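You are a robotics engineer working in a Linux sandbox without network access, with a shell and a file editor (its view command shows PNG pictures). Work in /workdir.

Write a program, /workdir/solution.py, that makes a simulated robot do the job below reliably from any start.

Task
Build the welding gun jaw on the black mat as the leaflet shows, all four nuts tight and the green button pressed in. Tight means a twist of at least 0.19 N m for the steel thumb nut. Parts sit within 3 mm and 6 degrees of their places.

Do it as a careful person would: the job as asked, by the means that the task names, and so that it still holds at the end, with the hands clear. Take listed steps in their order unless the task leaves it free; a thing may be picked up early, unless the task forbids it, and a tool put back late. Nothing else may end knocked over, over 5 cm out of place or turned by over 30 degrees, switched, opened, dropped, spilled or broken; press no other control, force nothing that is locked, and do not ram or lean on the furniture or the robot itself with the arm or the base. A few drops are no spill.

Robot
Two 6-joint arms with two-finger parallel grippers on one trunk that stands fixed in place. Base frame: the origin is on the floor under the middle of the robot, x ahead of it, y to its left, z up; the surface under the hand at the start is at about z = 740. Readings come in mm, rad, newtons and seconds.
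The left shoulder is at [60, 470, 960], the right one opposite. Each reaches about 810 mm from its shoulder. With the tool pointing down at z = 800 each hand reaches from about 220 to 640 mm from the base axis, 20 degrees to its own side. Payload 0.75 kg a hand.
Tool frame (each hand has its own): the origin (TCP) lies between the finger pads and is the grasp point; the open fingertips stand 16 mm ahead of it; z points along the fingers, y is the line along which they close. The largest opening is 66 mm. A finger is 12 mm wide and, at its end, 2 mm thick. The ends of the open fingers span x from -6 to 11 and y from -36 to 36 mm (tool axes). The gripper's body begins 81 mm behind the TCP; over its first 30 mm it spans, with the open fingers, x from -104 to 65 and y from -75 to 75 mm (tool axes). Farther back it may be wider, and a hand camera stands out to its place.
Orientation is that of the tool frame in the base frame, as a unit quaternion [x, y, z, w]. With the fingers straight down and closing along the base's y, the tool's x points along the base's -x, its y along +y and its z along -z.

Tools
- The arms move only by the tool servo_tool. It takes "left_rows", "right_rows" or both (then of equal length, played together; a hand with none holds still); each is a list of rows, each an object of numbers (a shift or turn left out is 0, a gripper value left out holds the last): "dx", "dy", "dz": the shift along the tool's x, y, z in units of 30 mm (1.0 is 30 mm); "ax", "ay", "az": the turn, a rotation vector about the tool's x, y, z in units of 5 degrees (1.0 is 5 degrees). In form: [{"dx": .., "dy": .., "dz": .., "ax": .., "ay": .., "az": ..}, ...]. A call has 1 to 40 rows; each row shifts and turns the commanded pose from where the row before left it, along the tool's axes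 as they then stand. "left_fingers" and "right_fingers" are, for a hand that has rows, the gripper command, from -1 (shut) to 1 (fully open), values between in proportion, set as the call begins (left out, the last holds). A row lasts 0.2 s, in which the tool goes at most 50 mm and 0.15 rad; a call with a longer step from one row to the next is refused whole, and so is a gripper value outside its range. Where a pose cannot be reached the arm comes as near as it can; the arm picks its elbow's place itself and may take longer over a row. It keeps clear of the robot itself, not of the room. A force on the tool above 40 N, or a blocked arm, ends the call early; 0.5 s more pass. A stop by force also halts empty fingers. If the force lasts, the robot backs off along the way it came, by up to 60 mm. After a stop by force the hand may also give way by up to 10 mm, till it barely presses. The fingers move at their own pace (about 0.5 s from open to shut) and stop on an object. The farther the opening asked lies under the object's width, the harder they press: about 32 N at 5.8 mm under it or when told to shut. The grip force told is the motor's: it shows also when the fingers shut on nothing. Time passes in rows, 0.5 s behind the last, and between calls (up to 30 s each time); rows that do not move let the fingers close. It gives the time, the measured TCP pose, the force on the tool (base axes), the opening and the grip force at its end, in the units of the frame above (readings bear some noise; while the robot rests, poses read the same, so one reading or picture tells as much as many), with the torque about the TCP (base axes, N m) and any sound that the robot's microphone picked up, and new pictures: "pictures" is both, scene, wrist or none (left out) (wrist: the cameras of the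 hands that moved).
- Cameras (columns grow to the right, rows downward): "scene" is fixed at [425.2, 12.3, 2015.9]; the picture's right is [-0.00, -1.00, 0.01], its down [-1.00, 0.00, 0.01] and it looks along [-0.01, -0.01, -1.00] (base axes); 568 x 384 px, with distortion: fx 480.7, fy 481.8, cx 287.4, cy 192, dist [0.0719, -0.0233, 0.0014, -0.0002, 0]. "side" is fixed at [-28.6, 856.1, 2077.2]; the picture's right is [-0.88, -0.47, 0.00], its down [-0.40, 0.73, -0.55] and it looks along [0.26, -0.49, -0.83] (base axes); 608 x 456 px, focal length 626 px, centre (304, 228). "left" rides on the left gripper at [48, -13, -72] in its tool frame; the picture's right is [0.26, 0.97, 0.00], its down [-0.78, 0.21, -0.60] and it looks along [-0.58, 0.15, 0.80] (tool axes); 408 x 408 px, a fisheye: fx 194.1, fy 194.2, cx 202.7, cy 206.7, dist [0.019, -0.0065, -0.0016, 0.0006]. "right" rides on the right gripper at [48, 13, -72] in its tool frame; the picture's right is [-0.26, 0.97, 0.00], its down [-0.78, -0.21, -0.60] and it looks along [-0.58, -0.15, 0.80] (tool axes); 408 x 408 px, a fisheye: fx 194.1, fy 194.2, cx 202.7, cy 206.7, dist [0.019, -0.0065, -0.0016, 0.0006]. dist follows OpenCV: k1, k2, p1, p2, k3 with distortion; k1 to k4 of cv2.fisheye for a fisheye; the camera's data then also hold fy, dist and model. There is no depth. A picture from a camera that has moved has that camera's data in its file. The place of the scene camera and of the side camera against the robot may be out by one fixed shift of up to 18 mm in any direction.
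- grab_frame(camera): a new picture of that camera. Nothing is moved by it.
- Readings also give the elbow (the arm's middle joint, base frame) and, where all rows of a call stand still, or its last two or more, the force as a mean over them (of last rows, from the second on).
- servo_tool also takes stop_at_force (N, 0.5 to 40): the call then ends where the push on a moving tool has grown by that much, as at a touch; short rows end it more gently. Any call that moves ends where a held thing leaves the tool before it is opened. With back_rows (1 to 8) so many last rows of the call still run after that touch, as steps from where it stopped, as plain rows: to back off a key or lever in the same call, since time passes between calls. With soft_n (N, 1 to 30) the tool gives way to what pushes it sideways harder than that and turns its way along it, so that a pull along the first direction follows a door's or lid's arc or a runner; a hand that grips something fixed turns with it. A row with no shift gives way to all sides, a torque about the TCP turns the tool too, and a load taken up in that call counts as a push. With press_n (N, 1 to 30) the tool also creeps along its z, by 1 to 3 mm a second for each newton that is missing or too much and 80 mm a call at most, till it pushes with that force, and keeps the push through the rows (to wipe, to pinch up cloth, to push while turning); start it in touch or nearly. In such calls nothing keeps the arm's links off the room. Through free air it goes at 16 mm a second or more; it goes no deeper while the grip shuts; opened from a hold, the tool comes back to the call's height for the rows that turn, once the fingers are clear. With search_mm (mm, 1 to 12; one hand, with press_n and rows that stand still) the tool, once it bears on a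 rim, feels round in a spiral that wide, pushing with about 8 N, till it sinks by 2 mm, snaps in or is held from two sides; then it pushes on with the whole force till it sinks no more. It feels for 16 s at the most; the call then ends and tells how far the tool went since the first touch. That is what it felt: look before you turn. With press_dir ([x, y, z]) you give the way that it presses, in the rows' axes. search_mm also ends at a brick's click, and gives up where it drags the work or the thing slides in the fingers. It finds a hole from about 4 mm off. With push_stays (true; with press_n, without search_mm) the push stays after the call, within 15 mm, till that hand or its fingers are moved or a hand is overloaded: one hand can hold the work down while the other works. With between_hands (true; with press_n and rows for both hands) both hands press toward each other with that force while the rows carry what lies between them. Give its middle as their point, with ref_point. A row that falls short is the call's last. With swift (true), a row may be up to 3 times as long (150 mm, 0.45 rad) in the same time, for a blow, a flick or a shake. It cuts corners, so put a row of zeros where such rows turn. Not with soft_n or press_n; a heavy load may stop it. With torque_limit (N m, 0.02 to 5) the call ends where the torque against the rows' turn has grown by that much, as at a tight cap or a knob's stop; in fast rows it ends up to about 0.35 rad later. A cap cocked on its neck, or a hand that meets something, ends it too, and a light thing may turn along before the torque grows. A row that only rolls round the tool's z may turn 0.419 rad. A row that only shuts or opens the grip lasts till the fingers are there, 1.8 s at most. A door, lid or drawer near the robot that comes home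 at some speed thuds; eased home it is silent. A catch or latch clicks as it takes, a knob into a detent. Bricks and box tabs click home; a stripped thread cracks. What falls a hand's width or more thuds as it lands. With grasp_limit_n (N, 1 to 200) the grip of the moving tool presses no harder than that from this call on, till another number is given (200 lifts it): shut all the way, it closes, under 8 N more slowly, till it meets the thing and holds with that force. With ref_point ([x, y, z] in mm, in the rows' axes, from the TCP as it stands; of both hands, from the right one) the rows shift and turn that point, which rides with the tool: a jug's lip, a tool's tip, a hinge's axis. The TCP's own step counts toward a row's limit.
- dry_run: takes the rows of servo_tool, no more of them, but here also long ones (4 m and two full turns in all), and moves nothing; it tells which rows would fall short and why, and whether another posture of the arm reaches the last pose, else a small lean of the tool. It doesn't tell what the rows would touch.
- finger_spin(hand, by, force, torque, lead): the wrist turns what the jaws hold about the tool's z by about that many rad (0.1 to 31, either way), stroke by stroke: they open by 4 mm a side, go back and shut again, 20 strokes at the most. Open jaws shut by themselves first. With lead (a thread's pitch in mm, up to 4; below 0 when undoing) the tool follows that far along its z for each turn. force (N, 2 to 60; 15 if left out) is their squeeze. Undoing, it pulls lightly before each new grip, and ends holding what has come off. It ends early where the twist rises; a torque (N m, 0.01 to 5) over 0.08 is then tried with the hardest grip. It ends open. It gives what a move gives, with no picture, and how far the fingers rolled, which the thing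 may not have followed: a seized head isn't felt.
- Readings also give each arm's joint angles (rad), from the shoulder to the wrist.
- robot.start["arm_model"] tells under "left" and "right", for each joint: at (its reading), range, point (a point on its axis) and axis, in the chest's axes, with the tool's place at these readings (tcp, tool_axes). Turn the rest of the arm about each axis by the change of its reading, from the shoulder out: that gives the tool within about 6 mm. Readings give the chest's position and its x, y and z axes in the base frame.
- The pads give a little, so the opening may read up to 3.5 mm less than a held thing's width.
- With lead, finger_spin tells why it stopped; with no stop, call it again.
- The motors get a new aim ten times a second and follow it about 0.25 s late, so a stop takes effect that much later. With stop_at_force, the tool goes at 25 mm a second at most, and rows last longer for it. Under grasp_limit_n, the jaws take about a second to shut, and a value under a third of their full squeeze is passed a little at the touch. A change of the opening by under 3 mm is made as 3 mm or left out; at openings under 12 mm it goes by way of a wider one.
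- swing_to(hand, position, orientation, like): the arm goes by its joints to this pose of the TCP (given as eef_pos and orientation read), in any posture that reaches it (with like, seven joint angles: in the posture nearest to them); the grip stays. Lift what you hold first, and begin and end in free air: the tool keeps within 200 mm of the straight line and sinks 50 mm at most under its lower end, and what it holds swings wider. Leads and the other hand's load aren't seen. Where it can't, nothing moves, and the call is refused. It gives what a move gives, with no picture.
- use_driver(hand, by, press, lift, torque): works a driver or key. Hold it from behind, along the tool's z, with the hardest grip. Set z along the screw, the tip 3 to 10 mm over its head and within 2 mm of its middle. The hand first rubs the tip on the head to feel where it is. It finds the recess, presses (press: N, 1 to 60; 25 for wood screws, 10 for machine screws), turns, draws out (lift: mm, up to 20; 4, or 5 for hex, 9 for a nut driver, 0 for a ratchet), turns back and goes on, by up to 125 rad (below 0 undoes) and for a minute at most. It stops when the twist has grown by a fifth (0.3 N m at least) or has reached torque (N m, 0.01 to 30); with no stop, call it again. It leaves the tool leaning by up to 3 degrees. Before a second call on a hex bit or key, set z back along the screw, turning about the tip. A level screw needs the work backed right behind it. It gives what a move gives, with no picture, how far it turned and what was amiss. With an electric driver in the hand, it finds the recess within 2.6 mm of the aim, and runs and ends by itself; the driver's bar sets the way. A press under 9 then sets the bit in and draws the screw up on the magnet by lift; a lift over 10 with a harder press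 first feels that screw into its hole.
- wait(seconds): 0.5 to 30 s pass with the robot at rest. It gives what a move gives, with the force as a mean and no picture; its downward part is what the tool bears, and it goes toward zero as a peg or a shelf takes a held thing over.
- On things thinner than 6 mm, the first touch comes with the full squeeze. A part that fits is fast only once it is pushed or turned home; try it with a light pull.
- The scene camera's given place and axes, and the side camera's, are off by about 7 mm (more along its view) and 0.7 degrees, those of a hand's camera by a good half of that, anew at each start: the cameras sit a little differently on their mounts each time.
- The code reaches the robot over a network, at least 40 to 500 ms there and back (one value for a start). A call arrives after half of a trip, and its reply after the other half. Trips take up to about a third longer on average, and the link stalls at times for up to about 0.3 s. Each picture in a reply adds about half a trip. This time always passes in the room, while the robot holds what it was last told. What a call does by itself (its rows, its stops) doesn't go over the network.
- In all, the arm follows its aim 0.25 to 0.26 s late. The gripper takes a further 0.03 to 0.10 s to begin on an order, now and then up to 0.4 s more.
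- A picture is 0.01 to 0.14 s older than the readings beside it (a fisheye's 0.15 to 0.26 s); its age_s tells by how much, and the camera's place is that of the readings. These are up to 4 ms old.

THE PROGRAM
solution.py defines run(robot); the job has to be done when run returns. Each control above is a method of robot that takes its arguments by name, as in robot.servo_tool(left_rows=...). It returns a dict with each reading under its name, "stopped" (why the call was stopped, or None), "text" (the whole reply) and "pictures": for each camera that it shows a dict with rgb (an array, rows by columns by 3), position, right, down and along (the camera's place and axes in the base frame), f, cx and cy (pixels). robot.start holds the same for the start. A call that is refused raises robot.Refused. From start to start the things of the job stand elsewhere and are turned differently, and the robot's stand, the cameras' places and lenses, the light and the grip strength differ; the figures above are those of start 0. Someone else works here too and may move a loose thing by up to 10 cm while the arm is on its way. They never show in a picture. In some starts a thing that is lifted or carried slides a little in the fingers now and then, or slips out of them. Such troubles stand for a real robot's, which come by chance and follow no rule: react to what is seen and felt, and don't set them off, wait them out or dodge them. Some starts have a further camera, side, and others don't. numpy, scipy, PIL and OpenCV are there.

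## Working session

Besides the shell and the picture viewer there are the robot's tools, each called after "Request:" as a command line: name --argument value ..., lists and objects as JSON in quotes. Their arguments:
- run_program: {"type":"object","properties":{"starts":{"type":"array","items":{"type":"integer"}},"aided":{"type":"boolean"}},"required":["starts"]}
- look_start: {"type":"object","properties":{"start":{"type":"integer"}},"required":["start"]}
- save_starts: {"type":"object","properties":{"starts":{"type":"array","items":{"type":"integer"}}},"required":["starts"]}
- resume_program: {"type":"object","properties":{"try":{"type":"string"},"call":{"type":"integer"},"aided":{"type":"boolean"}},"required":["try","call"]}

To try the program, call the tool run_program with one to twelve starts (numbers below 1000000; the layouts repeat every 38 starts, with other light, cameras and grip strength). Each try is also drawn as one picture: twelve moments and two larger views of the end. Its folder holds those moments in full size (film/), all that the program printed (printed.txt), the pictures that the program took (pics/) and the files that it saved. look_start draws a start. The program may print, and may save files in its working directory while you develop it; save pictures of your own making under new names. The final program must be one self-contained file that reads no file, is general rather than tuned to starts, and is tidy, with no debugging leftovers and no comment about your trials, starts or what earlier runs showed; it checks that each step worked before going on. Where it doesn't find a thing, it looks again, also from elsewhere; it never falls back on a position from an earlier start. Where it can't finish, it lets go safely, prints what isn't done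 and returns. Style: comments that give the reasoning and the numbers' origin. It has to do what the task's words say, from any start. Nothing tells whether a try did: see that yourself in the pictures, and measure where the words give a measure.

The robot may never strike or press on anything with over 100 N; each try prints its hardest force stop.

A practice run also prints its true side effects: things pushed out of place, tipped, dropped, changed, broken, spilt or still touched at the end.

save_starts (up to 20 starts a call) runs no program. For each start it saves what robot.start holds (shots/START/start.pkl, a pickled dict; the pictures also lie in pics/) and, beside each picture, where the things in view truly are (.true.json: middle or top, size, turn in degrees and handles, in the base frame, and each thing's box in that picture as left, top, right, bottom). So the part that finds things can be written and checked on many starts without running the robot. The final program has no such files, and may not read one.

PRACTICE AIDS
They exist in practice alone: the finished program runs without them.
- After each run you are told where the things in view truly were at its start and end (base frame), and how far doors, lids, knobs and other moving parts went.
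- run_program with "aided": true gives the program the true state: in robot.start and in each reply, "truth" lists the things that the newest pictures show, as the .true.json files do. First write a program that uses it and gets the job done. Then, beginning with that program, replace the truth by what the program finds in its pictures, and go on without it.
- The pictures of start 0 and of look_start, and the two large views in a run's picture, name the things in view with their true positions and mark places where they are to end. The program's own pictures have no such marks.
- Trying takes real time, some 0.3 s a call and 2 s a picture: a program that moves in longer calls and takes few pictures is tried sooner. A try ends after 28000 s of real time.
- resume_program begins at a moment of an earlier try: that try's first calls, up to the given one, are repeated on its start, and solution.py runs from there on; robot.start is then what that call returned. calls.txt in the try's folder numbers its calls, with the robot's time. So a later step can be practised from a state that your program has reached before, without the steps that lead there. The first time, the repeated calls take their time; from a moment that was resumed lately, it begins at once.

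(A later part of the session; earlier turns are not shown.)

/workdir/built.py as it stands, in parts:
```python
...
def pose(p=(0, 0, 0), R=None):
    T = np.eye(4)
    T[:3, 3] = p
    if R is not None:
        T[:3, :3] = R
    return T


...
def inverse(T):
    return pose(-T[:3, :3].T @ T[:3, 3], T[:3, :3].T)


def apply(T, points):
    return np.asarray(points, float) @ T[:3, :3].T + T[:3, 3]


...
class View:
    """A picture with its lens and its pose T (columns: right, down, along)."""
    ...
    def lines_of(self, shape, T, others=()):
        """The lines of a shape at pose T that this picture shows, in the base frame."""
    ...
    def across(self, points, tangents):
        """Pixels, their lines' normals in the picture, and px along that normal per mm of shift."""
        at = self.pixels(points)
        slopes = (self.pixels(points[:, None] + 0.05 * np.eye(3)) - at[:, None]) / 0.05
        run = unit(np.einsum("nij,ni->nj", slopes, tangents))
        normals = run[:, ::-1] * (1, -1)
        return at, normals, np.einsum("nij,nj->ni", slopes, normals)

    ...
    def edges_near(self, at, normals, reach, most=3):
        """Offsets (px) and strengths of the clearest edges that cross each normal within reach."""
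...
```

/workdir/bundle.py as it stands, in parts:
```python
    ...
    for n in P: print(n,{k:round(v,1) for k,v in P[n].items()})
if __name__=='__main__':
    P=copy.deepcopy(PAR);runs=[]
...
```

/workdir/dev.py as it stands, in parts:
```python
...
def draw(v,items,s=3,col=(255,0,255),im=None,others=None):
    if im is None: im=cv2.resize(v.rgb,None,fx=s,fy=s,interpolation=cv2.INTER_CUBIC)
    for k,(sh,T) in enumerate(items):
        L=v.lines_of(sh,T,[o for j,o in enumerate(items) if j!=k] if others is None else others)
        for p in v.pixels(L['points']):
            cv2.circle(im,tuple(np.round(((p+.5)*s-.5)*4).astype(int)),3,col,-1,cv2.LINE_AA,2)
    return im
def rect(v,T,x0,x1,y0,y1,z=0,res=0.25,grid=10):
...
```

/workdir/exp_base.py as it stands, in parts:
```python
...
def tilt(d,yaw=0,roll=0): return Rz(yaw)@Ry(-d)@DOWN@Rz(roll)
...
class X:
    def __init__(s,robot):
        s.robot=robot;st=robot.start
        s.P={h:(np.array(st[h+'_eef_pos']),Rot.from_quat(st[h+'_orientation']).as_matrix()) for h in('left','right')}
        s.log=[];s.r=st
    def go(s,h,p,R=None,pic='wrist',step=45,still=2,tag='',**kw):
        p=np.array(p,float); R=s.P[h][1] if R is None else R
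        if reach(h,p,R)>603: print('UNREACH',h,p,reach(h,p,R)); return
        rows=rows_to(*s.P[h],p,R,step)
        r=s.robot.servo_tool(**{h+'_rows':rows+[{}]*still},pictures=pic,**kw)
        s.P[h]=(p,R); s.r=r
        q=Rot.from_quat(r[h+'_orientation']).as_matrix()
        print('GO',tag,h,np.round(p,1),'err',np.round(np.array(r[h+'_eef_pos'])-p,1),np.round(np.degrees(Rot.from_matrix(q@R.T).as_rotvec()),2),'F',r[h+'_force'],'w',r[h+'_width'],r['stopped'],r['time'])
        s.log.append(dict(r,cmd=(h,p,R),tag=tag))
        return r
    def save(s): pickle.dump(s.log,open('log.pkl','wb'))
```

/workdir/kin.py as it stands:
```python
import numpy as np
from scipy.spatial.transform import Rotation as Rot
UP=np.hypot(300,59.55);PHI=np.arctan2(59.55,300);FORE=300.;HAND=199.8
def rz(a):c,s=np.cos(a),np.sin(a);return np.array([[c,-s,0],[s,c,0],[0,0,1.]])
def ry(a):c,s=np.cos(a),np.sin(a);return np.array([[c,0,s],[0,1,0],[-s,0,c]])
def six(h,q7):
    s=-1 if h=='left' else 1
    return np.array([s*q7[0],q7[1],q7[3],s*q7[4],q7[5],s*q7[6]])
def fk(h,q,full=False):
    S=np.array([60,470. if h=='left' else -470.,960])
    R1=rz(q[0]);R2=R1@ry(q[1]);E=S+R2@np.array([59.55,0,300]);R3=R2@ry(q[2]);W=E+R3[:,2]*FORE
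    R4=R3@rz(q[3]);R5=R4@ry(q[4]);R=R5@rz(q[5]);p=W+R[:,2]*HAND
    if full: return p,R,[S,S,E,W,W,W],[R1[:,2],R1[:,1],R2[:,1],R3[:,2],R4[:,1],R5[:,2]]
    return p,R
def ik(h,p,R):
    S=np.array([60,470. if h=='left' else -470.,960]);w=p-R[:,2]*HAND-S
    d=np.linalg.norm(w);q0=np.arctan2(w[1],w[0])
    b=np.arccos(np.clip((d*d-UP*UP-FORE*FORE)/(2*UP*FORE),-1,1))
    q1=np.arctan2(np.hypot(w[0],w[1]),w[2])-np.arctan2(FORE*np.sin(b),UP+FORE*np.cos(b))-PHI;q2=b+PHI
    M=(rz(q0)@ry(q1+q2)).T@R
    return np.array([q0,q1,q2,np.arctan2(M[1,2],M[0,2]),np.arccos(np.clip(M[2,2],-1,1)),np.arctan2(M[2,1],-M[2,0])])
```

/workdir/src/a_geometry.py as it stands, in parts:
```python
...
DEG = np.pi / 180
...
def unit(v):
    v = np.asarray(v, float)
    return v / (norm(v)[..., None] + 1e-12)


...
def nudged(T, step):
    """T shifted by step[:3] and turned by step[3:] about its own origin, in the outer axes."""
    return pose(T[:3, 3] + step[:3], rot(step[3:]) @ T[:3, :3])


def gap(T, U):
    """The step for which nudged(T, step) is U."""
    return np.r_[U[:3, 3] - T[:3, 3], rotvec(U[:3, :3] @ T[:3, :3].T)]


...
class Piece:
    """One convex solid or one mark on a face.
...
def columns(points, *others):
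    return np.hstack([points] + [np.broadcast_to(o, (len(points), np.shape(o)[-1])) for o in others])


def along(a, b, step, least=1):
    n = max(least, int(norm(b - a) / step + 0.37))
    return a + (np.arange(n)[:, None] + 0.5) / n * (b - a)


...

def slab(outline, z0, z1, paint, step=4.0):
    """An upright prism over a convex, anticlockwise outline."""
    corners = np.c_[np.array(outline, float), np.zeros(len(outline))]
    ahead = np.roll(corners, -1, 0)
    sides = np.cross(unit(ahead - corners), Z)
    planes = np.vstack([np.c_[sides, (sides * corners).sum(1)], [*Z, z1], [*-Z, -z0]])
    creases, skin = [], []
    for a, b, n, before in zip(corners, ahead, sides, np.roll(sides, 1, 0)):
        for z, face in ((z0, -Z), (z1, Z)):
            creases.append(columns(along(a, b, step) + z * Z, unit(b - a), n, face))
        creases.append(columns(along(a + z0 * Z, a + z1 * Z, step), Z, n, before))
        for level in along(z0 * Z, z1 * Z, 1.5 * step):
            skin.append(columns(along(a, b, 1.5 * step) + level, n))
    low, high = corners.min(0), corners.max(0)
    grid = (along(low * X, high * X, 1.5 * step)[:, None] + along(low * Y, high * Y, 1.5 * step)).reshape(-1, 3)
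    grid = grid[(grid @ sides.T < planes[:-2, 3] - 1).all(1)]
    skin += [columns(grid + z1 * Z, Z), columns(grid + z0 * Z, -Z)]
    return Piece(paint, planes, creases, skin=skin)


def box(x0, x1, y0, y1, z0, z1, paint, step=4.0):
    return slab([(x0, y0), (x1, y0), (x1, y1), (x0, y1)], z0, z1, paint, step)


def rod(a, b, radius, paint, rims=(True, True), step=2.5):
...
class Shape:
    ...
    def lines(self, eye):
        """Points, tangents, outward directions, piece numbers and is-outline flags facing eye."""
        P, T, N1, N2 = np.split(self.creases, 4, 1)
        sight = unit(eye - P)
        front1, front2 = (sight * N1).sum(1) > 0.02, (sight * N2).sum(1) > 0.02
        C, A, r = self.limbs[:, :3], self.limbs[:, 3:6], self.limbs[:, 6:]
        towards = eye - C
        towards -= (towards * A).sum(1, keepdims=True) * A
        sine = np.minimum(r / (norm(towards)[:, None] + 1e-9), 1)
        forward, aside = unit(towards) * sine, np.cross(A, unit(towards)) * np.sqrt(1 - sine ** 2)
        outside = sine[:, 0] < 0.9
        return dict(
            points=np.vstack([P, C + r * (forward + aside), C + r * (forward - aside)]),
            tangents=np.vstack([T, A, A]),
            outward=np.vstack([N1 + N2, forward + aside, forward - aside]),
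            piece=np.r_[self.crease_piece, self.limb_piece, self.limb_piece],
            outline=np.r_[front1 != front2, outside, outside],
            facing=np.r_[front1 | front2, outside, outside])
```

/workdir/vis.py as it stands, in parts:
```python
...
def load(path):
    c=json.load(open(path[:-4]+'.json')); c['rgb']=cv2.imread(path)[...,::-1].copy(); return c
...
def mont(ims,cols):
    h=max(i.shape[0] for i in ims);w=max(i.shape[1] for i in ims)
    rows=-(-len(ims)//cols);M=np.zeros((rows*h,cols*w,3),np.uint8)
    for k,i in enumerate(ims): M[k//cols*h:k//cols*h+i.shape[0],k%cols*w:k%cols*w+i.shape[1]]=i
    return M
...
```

View /workdir/v/m.png

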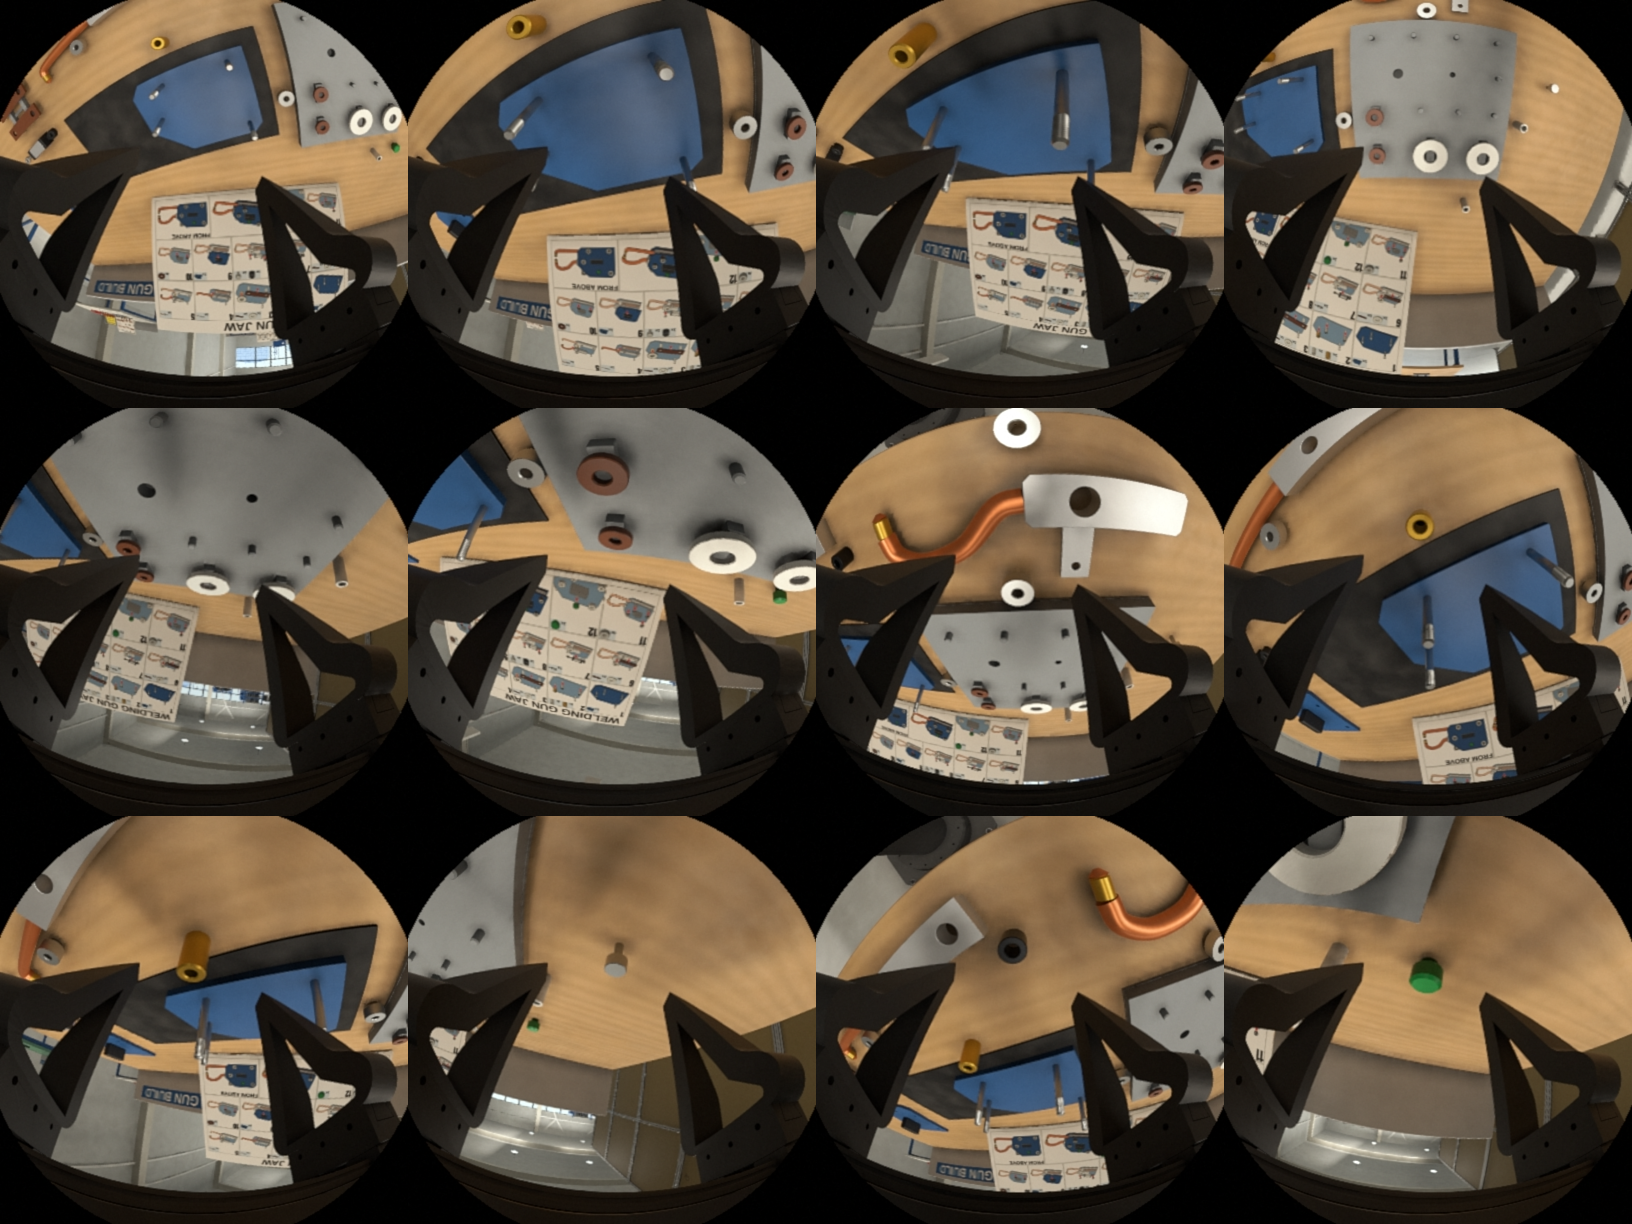

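```bash
cd /workdir; cat exp_base.py > solution.py; cat >> solution.py <<'E'
def sw(x,h,p,R):
    r=x.robot.swing_to(hand=h,position=list(map(float,p)),orientation=list(map(float,Rot.from_matrix(R).as_quat())))
    x.P[h]=(np.array(p,float),R)
def run(robot):
    x=X(robot)
    sw(x,'right',[420,-330,900],tilt(0));sw(x,'left',[400,400,900],tilt(-20))
    x.go('right',[420,-330,880],tilt(-20),pic='none')
    for w in (66,54,42,30,18,10,0):
        r=robot.servo_tool(left_rows=[{}]*5,right_rows=[{}]*5,left_fingers=w/33-1,right_fingers=w/33-1,pictures='wrist')
        x.log.append(dict(r,tag='own%d'%w));print(w,r['left_width'],r['right_width'],r['left_grip_force'],r['time'])
    robot.servo_tool(left_rows=[{}]*4,right_rows=[{}]*4,left_fingers=24/33-1,right_fingers=1)
    sw(x,'right',[400,-200,930],tilt(70,90))
    x.go('right',[400,-40,930],tilt(70,90),pic='none')
    x.go('left',[400,130,900],tilt(0),pic='none')
    for a in (0,45,90,135,180):
        x.go('left',[400,130,880],tilt(0,0,a-90),pic='none')
        r=robot.servo_tool(right_rows=[{}]*2,pictures='wrist');x.log.append(dict(r,tag='other%d'%a))
    x.go('right',[400,10,900],tilt(70,90),pic='none')
    for a in (180,135,90,45,0):
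        x.go('left',[400,90,890],tilt(0,0,a-90),pic='none')
        r=robot.servo_tool(right_rows=[{}]*2,pictures='wrist');x.log.append(dict(r,tag='near%d'%a))
    x.save()
E
sed -i "s/        print('GO'/        0 and print('GO'/" solution.py
```

```text
(no output)
```

Request:
run_program --starts '[11,27]' --aided true

```text
start 11: the program ran to its end; ended at 59 s after 35 calls; force stops 0; side effects: none; picture: runs/007_start11/film.png
truly, at the start (base frame, mm): brown insulating strip middle [348.0, -219.0, 755.0], turned -93.0 degrees; white insulating sleeve middle [719.0, 424.0, 755.0], turned 65.0 degrees; white thrust washer middle [630.0, 437.0, 769.0], turned -90.0 degrees; brown insulating washer middle [630.0, 287.0, 768.0], turned -90.0 degrees; brown insulating strip middle [406.0, -221.0, 755.0], turned -93.0 degrees; white insulating sleeve middle [578.0, 493.0, 755.0], turned 125.0 degrees; white thrust washer middle [630.0, 362.0, 769.0], turned -90.0 degrees; brown insulating washer middle [575.0, 287.0, 768.0], turned -90.0 degrees; straight copper arm middle [359.0, 35.0, 749.0], turned -86.0 degrees; brass pivot bush middle [447.0, 101.0, 755.0], turned 156.0 degrees; hooked copper arm middle [380.0, 357.0, 749.0], turned -90.0 degrees; small air cylinder middle [473.0, -237.0, 754.0], turned -88.0 degrees; steel link pin middle [508.0, 539.0, 751.0], turned 18.0 degrees; black spacer middle [371.0, 190.0, 749.0], turned -67.0 degrees; blue handle plate middle [631.0, -266.0, 760.0], turned 171.0 degrees; green trigger button middle [713.0, 485.0, 749.0], turned 93.0 degrees
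truly, at the end (base frame, mm): brown insulating strip middle [348.0, -219.0, 755.0], turned -93.0 degrees; white insulating sleeve middle [719.0, 424.0, 755.0], turned 65.0 degrees; white thrust washer middle [630.0, 437.0, 769.0], turned -90.0 degrees; brown insulating washer middle [630.0, 287.0, 768.0], turned -90.0 degrees; brown insulating strip middle [406.0, -221.0, 755.0], turned -93.0 degrees; white insulating sleeve middle [578.0, 493.0, 755.0], turned 125.0 degrees; white thrust washer middle [630.0, 362.0, 769.0], turned -90.0 degrees; brown insulating washer middle [575.0, 287.0, 768.0], turned -90.0 degrees; straight copper arm middle [359.0, 35.0, 749.0], turned -86.0 degrees; brass pivot bush middle [447.0, 101.0, 755.0], turned 156.0 degrees; hooked copper arm middle [380.0, 357.0, 749.0], turned -90.0 degrees; small air cylinder middle [473.0, -237.0, 754.0], turned -88.0 degrees; steel link pin middle [508.0, 539.0, 751.0], turned 18.0 degrees; black spacer middle [371.0, 190.0, 749.0], turned -67.0 degrees; blue handle plate middle [631.0, -266.0, 760.0], turned 171.0 degrees; green trigger button middle [713.0, 485.0, 749.0], turned 93.0 degrees
66 66.0 66.0 0.1 6.7
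54 54.0 54.0 0.0 8.5
42 42.0 42.0 0.2 10.3
30 30.0 30.0 0.0 12.3
18 18.0 18.0 0.0 14.2
10 9.9 9.9 0.1 15.8
0 0.0 0.0 25.7 17.6

start 27: the program ran to its end; ended at 76 s after 35 calls; force stops 0; side effects: none; picture: runs/007_start27/film.png
truly, at the start (base frame, mm): brown insulating strip middle [297.0, -289.0, 755.0], turned -100.0 degrees; white insulating sleeve middle [312.0, 296.0, 746.0], turned 175.0 degrees; white thrust washer middle [580.0, 437.0, 769.0], turned -90.0 degrees; brown insulating washer middle [580.0, 287.0, 768.0], turned -90.0 degrees; brown insulating strip middle [354.0, -300.0, 755.0], turned -100.0 degrees; white insulating sleeve middle [651.0, 471.0, 755.0], turned 71.0 degrees; white thrust washer middle [580.0, 362.0, 769.0], turned -90.0 degrees; brown insulating washer middle [525.0, 287.0, 768.0], turned -90.0 degrees; straight copper arm middle [370.0, 5.0, 749.0], turned -100.0 degrees; brass pivot bush middle [285.0, 323.0, 749.0], turned -50.0 degrees; hooked copper arm middle [330.0, 357.0, 749.0], turned -90.0 degrees; small air cylinder middle [421.0, -280.0, 754.0], turned -98.0 degrees; steel link pin middle [505.0, 531.0, 751.0], turned 19.0 degrees; black spacer middle [362.0, 219.0, 749.0], turned -172.0 degrees; blue handle plate middle [560.0, -268.0, 760.0], turned 173.0 degrees; green trigger button middle [424.0, 232.0, 749.0], turned 53.0 degrees
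truly, at the end (base frame, mm): brown insulating strip middle [297.0, -289.0, 755.0], turned -100.0 degrees; white insulating sleeve middle [312.0, 296.0, 746.0], turned 175.0 degrees; white thrust washer middle [580.0, 437.0, 769.0], turned -90.0 degrees; brown insulating washer middle [580.0, 287.0, 768.0], turned -90.0 degrees; brown insulating strip middle [354.0, -300.0, 755.0], turned -100.0 degrees; white insulating sleeve middle [651.0, 471.0, 755.0], turned 71.0 degrees; white thrust washer middle [580.0, 362.0, 769.0], turned -90.0 degrees; brown insulating washer middle [525.0, 287.0, 768.0], turned -90.0 degrees; straight copper arm middle [370.0, 5.0, 749.0], turned -100.0 degrees; brass pivot bush middle [285.0, 323.0, 749.0], turned -50.0 degrees; hooked copper arm middle [330.0, 357.0, 749.0], turned -90.0 degrees; small air cylinder middle [421.0, -280.0, 754.0], turned -98.0 degrees; steel link pin middle [505.0, 531.0, 751.0], turned 19.0 degrees; black spacer middle [362.0, 219.0, 749.0], turned -172.0 degrees; blue handle plate middle [560.0, -268.0, 760.0], turned 173.0 degrees; green trigger button middle [424.0, 232.0, 749.0], turned 53.0 degrees
66 66.1 66.1 0.0 7.6
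54 54.0 54.0 0.1 10.1
42 41.9 41.9 0.1 12.6
30 30.1 30.1 0.0 15.2
18 18.0 18.0 0.0 17.8
10 10.1 10.1 0.0 20.3
0 0.0 0.0 21.2 22.8
```

```bash
cd /workdir; python3 - <<'E'
import pickle,vis,numpy as np,cv2
L=pickle.load(open('runs/007_start11/log.pkl','rb'))
L=[r for r in L if r.get('pictures')]
g=lambda im:(255*(im/255.)**.6).astype(np.uint8)
ims=[g(r['pictures']['right']['rgb'][::-1,::-1]) for r in L if r['tag'][:3]!='own']
ims+=[g(L[k]['pictures']['left']['rgb'][::-1,::-1]) for k in (3,6)]
vis.save('m',vis.mont(ims,4))
E
```

```text
(no output)
```

View /workdir/v/m.png

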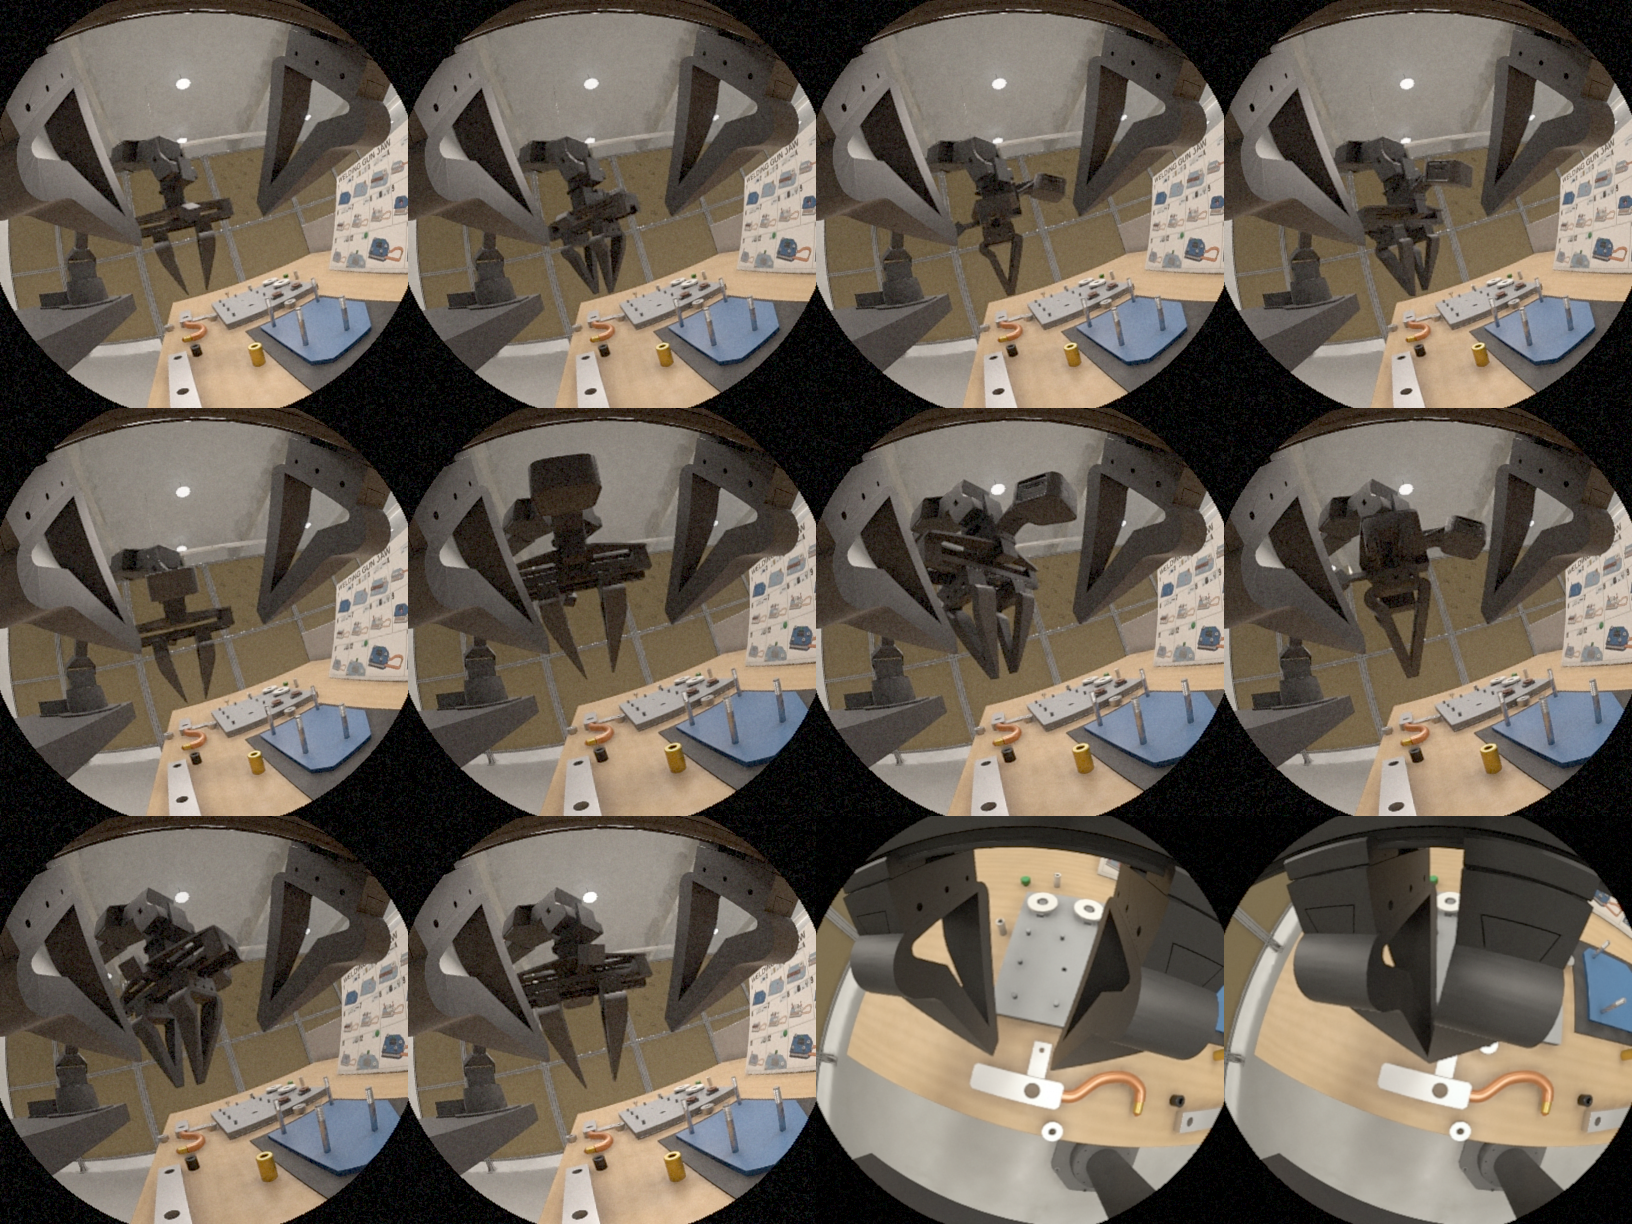

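```bash
cd /workdir; cat > t8.py <<'E'
from dev import *
import kin
L=[r for r in pickle.load(open('runs/007_start11/log.pkl','rb')) if r.get('pictures')]
D={r['tag']:r for r in L}
g=lambda im:(255*(im/255.)**.55).astype(np.uint8)
ims=[]
for tag,ax in (('near90','x'),('near0','y'),('near180','y')):
    r=D[tag];v=View(r['pictures']['right']);v.rgb=g(v.rgb)
    p,R=kin.fk('left',kin.six('left',r['left_joint angles']));T=pose(p,R)
    print(tag,apply(inverse(T),v.eye))
    M=pose((0,0,0),np.c_[X,-Z,Y]) if ax=='x' else pose((0,0,0),np.c_[Y,-Z,-X])
    ims.append(rect(v,T@M,-120 if ax=='x' else -90,80 if ax=='x' else 90,-30,200,0,.33))
vis.save('a',vis.mont(ims,3))
E
python3 t8.py
```

```text
near90 [  12.61 -168.26    8.85]
near0 [168.51  11.33   6.86]
near180 [-170.98  -12.48    8.15]
```

View /workdir/v/a.png

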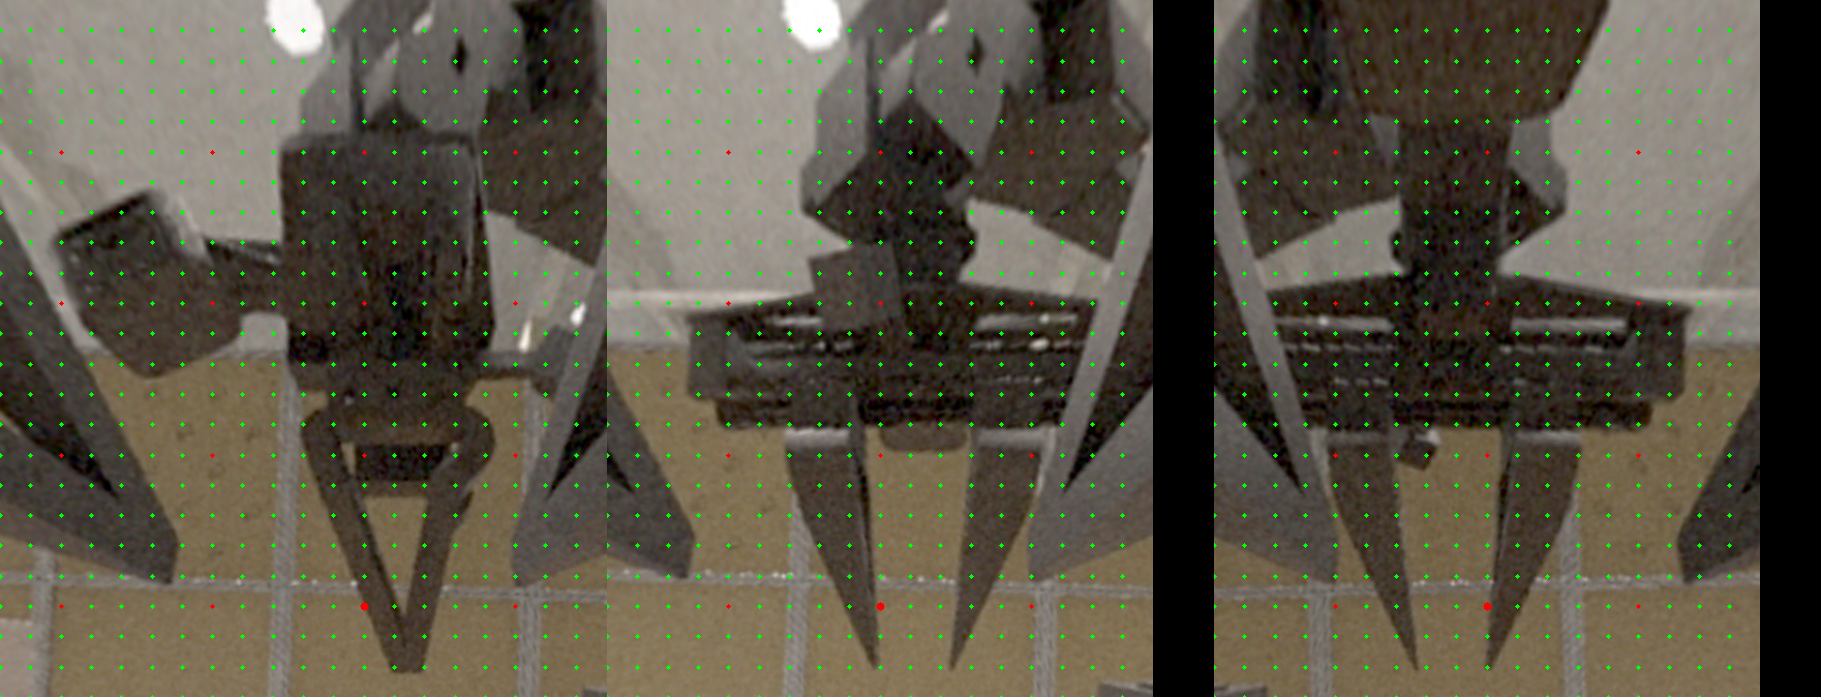

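```bash
cd /workdir; cat > t8.py <<'E'
from dev import *
g=lambda im:(255*(im/255.)**.55).astype(np.uint8)
ims=[]
for s,h,tags in ((27,'left',('own66','own18')),(27,'right',('own42',))):
    L=[r for r in pickle.load(open(f'runs/007_start{s}/log.pkl','rb')) if r.get('pictures')]
    D={r['tag']:r for r in L}
    for t in tags: ims.append(cv2.resize(g(D[t]['pictures'][h]['rgb'])[110:330,:],None,fx=2.2,fy=2.2,interpolation=cv2.INTER_CUBIC))
vis.save('a',vis.mont(ims,2))
E
python3 t8.py
```

```text
(no output)
```

View /workdir/v/a.png

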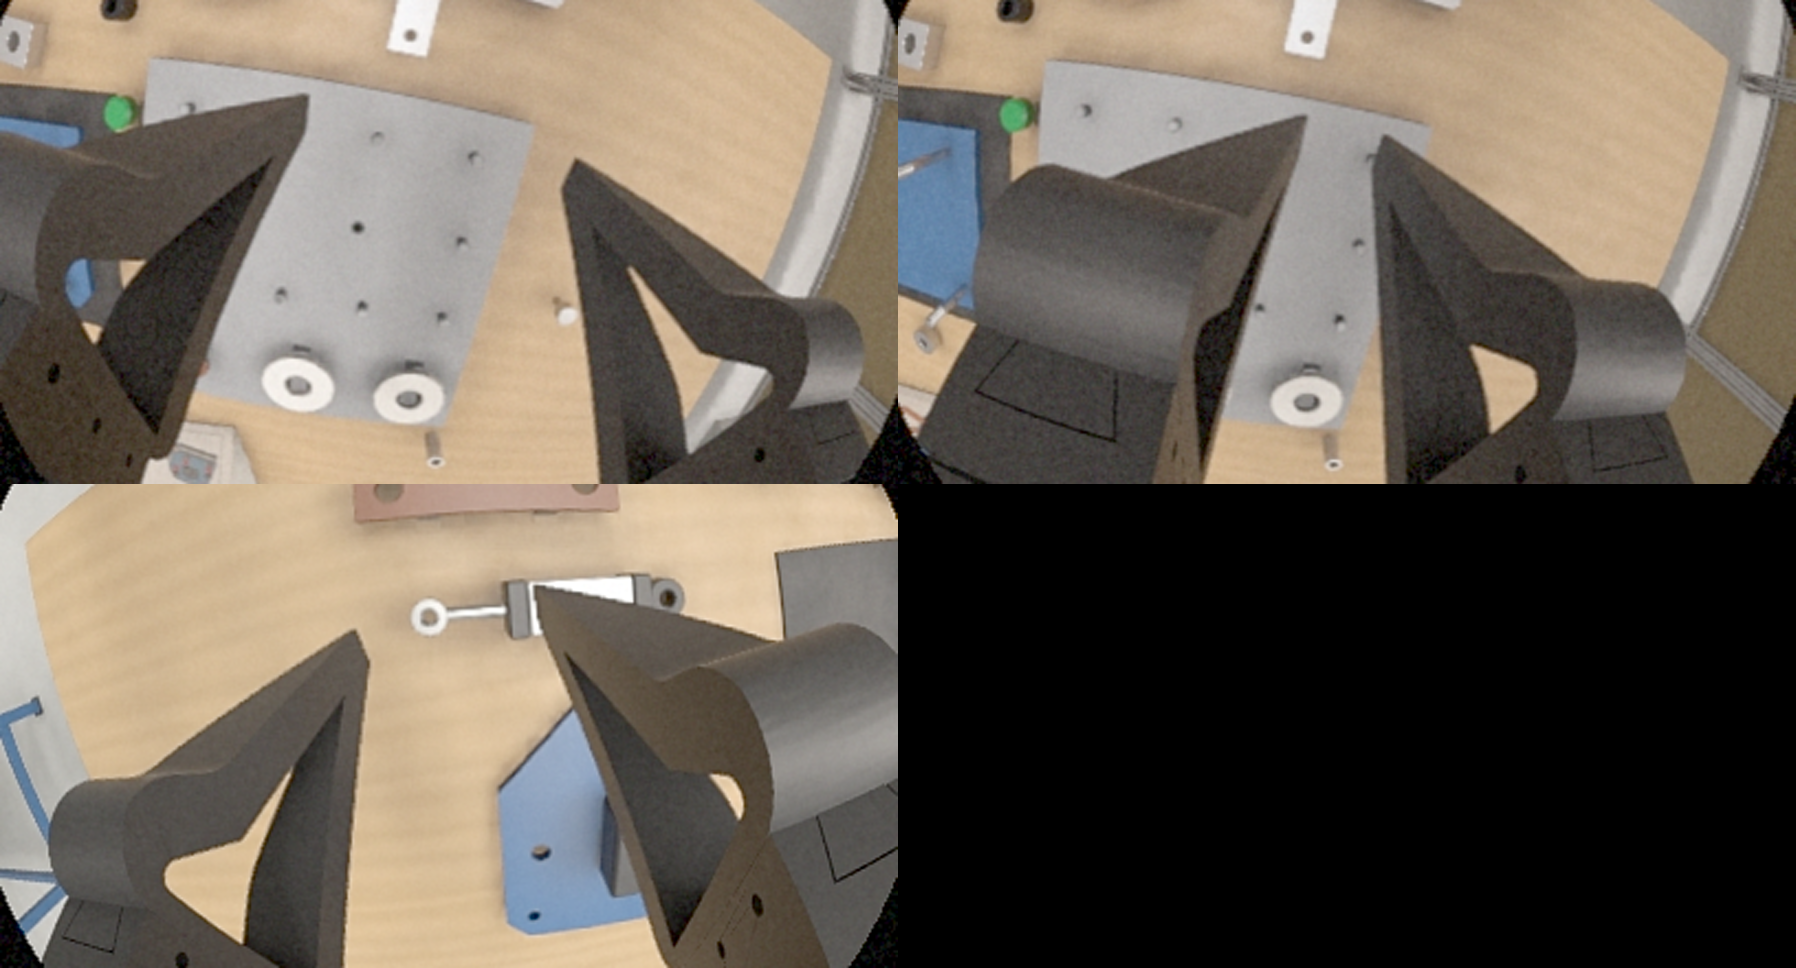

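```bash
cd /workdir; python3 - <<'E'
s=open('src/a_geometry.py').read()
a=s.index('def slab(');b=s.index('def box(')
s=s[:a]+'''def prism(lower, upper, paint, step=4.0):
    """The solid between two level, convex, anticlockwise rings of corners."""
    lower, upper = np.array(lower, float), np.array(upper, float)
    sides = unit(np.cross(np.roll(lower, -1, 0) - lower, upper - lower))
    planes = np.vstack([np.c_[sides, (sides * lower).sum(1)], [*Z, upper[0, 2]], [*-Z, -lower[0, 2]]])
    creases, skin = [], []
    for i, side in enumerate(sides):
        j = (i + 1) % len(sides)
        for ring, face in ((lower, -Z), (upper, Z)):
            creases.append(columns(along(ring[i], ring[j], step), unit(ring[j] - ring[i]), side, face))
        creases.append(columns(along(lower[i], upper[i], step), unit(upper[i] - lower[i]), side, sides[i - 1]))
        for a in along(lower[i], upper[i], 1.5 * step):
            b = lower[j] + (upper[j] - lower[j]) * (a[2] - lower[0, 2]) / (upper[0, 2] - lower[0, 2])
            skin.append(columns(along(a, b, 1.5 * step), side))
    for ring, face in ((lower, -Z), (upper, Z)):
        low, high = ring.min(0), ring.max(0)
        grid = (along(low * X, high * X, 1.5 * step)[:, None] + along(low * Y, high * Y, 1.5 * step)).reshape(-1, 3) + low * Z
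        skin.append(columns(grid[(grid @ sides.T < planes[:-2, 3] - 1).all(1)], face))
    return Piece(paint, planes, creases, skin=skin)


def slab(outline, z0, z1, paint, step=4.0):
    return prism([(x, y, z0) for x, y in outline], [(x, y, z1) for x, y in outline], paint, step)


def rectangle(x0, x1, y0, y1, z):
    y0, y1 = sorted((y0, y1))
    return [(x0, y0, z), (x1, y0, z), (x1, y1, z), (x0, y1, z)]


'''+s[b:]
s=s.replace("    return slab([(x0, y0), (x1, y0), (x1, y1), (x0, y1)], z0, z1, paint, step)","    return prism(rectangle(x0, x1, y0, y1, z0), rectangle(x0, x1, y0, y1, z1), paint, step)")
open('src/a_geometry.py','w').write(s)
E
cat > fing.py <<'E'
from dev import *
import kin,copy
F=dict(x0t=-1.5,x1t=7.5,it=0,tt=1.5,zt=16,x0b=-24,x1b=23,ib=3.5,ob=19,lx=21,lz=-49,lr=10,li=4.5,lo=25)
def finger(F,s):
    return Shape(prism(rectangle(F['x0b'],F['x1b'],s*F['ib'],s*F['ob'],-40),rectangle(F['x0t'],F['x1t'],s*F['it'],s*F['tt'],F['zt']),'b',2.01),
      rod((F['lx'],s*F['li'],F['lz']),(F['lx'],s*F['lo'],F['lz']),F['lr'],'b',step=2))
def mk(r,h):
    v=View(r['pictures'][h]);p,R=kin.fk(h,kin.six(h,r[h+'_joint angles']))
    v.w=r[h+'_width'];v.h=h
    s=1 if h=='left' else -1
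    from scipy.spatial.transform import Rotation as Ro
    v.T=v.told=inverse(pose(r[h+'_eef_pos'],Ro.from_quat(r[h+'_orientation']).as_matrix()))@v.told
    return v
G=[]
for s in (11,27):
    L=[r for r in pickle.load(open(f'runs/007_start{s}/log.pkl','rb')) if r.get('pictures') and r['tag'][:3]=='own']
    for h in('left','right'): G.append([mk(r,h) for r in L[:-1]])
for s in range(38):
    r=pickle.load(open(f'shots/{s}/start.pkl','rb'))
    for h in('left','right'): G.append([mk(r,h)])
NOM={}
for h in('left','right'):
    Ts=np.array([g[0].told for g in G if g[0].h==h]);print(h,Ts.mean(0).round(4).tolist(),Ts.std(0)[:3].max(0))
def items(SH,w): return [(SH[s],pose((0,s*w/2,0))) for s in(1,-1)]
def step(G,free,reach,sig):
    SH={s:finger(F,s) for s in(1,-1)};SD={k:{s:finger(dict(F,**{k:F[k]+1e-3}),s) for s in(1,-1)} for k in free}
    N=len(free)+6*len(G);H=np.zeros((N,N));b=np.zeros(N);H[range(len(free)),range(len(free))]=.05;tot=[]
    for gi,g in enumerate(G):
        o=len(free)+6*gi;W=np.array([1/2.5]*3+[1/(.4*DEG)]*3)**2;H[range(o,o+6),range(o,o+6)]+=W;b[o:o+6]+=W*gap(g[0].T,g[0].told)
        for v in g:
            it=items(SH,v.w)
            for (sh,T),s in zip(it,(1,-1)):
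                L=v.lines_of(sh,T,it)
                k=L['outline']&((L['piece']==0)&(L['points'][:,2]>-32)|(L['piece']==1)&(L['outward'][:,2]>0)&(L['outward'][:,0]>0))
                L={n:x[k] for n,x in L.items()}
                if not k.any(): continue
                at,n,gg=v.across(L['points'],L['tangents']);off,st=v.edges_near(at,n,reach,5)
                sc=np.minimum(st/30,1)**2*np.exp(-.5*(off/(2*sig))**2);j=sc.argmax(1);ii=np.arange(len(j));r=off[ii,j];ss=st[ii,j]
                w=np.clip((ss-8)/25,0,1)/(1+(r/sig)**2)**2/4
                e=apply(inverse(T),v.eye);p0=sh.lines(e)['points'];Js=[]
                for key in free:
                    p1=SD[key][s].lines(e)['points'];Js.append(((p1-p0)[L['index']]*gg).sum(1)/1e-3 if len(p1)==len(p0) else r*0)
                J=np.c_[np.array(Js).reshape(len(free),len(r)).T,-gg,-np.cross(L['points']-v.eye,gg)];c=np.r_[np.arange(len(free)),o+np.arange(6)]
                H[np.ix_(c,c)]+=J.T@(J*w[:,None]);b[c]+=J.T@(w*r);tot.append(r[ss>20])
    x=np.linalg.solve(H,b)
    for i,k in enumerate(free): F[k]+=float(np.clip(x[i],-1.5,1.5))
    for gi,g in enumerate(G):
        T=nudged(g[0].T,x[len(free)+6*gi:][:6])
        for v in g: v.T=T
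    print(np.median(abs(np.concatenate(tot))),end=' ')
if __name__=='__main__':
    free=list(F)
    for re,sg in ((14,6),)*3+((10,3),)*4+((5,1.5),)*3: step(G[:4],free,re,sg)
    for re,sg in ((14,6),)*2+((10,3),)*2: step(G,[],re,sg)
    for re,sg in ((5,1.5),)*4+((3,.7),)*3: step(G,free,re,sg)
    print({k:round(v,2) for k,v in F.items()})
    D=np.array([gap(g[0].told,g[0].T) for g in G]);D[:,3:]/=DEG;print(D[:4],D.mean(0),D.std(0),abs(D).max(0))
    SH={s:finger(F,s) for s in(1,-1)}
    vis.save('a',vis.mont([draw(v,items(SH,v.w),2)[200:680] for v in (G[2][0],G[2][4],G[3][2],G[1][3])],2))
    pickle.dump((F,[g[0].T for g in G]),open('fing.pkl','wb'))
E
python3 fing.py
```

```text
left [[0.2564, -0.7757, -0.5766, 48.3645], [0.9666, 0.2057, 0.1532, -12.8592], [-0.0002, -0.5966, 0.8025, -71.9797], [0.0, 0.0, 0.0, 1.0]] [0.   0.   0.   0.53]
right [[-0.2557, -0.7756, -0.5771, 48.3486], [0.9667, -0.2053, -0.1525, 12.8694], [-0.0002, -0.5969, 0.8023, -71.3596], [0.0, 0.0, 0.0, 1.0]] [0.   0.   0.   0.39]
4.352602697908878 1.5826547145843506 0.7692420966923237 0.5336810946464539 0.32769831269979477 0.26393319154158235 0.22146473824977875 0.16387685015797615 0.13707799464464188 0.1238185316324234 3.145831685513258 1.1517251431941986 0.573347806930542 0.36903395876288414 0.2561658243648708 0.20917261019349098 0.18883603066205978 0.17887279391288757 0.15806730091571808 0.15934034436941147 0.15868691354990005 {'x0t': -1.45, 'x1t': 8.32, 'it': 0.01, 'tt': 1.78, 'zt': 17.8, 'x0b': -21.62, 'x1b': 19.86, 'ib': 5.39, 'ob': 26.7, 'lx': 6.37, 'lz': -34.53, 'lr': 16.9, 'li': 1.68, 'lo': 42.63}
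[[-2.74  3.53 -2.07 -0.16  0.01  0.01]
 [ 4.02 -0.2   1.38  0.05 -0.02  0.52]
 [ 0.06  1.25 -1.15 -0.34 -0.08 -0.07]
 [-0.65 -1.2   0.03 -0.03 -0.11  0.16]] [-0.   -0.09 -0.   -0.03  0.    0.02] [2.79 1.89 3.5  0.1  0.09 0.14] [6.29 3.95 8.37 0.34 0.21 0.52]
```

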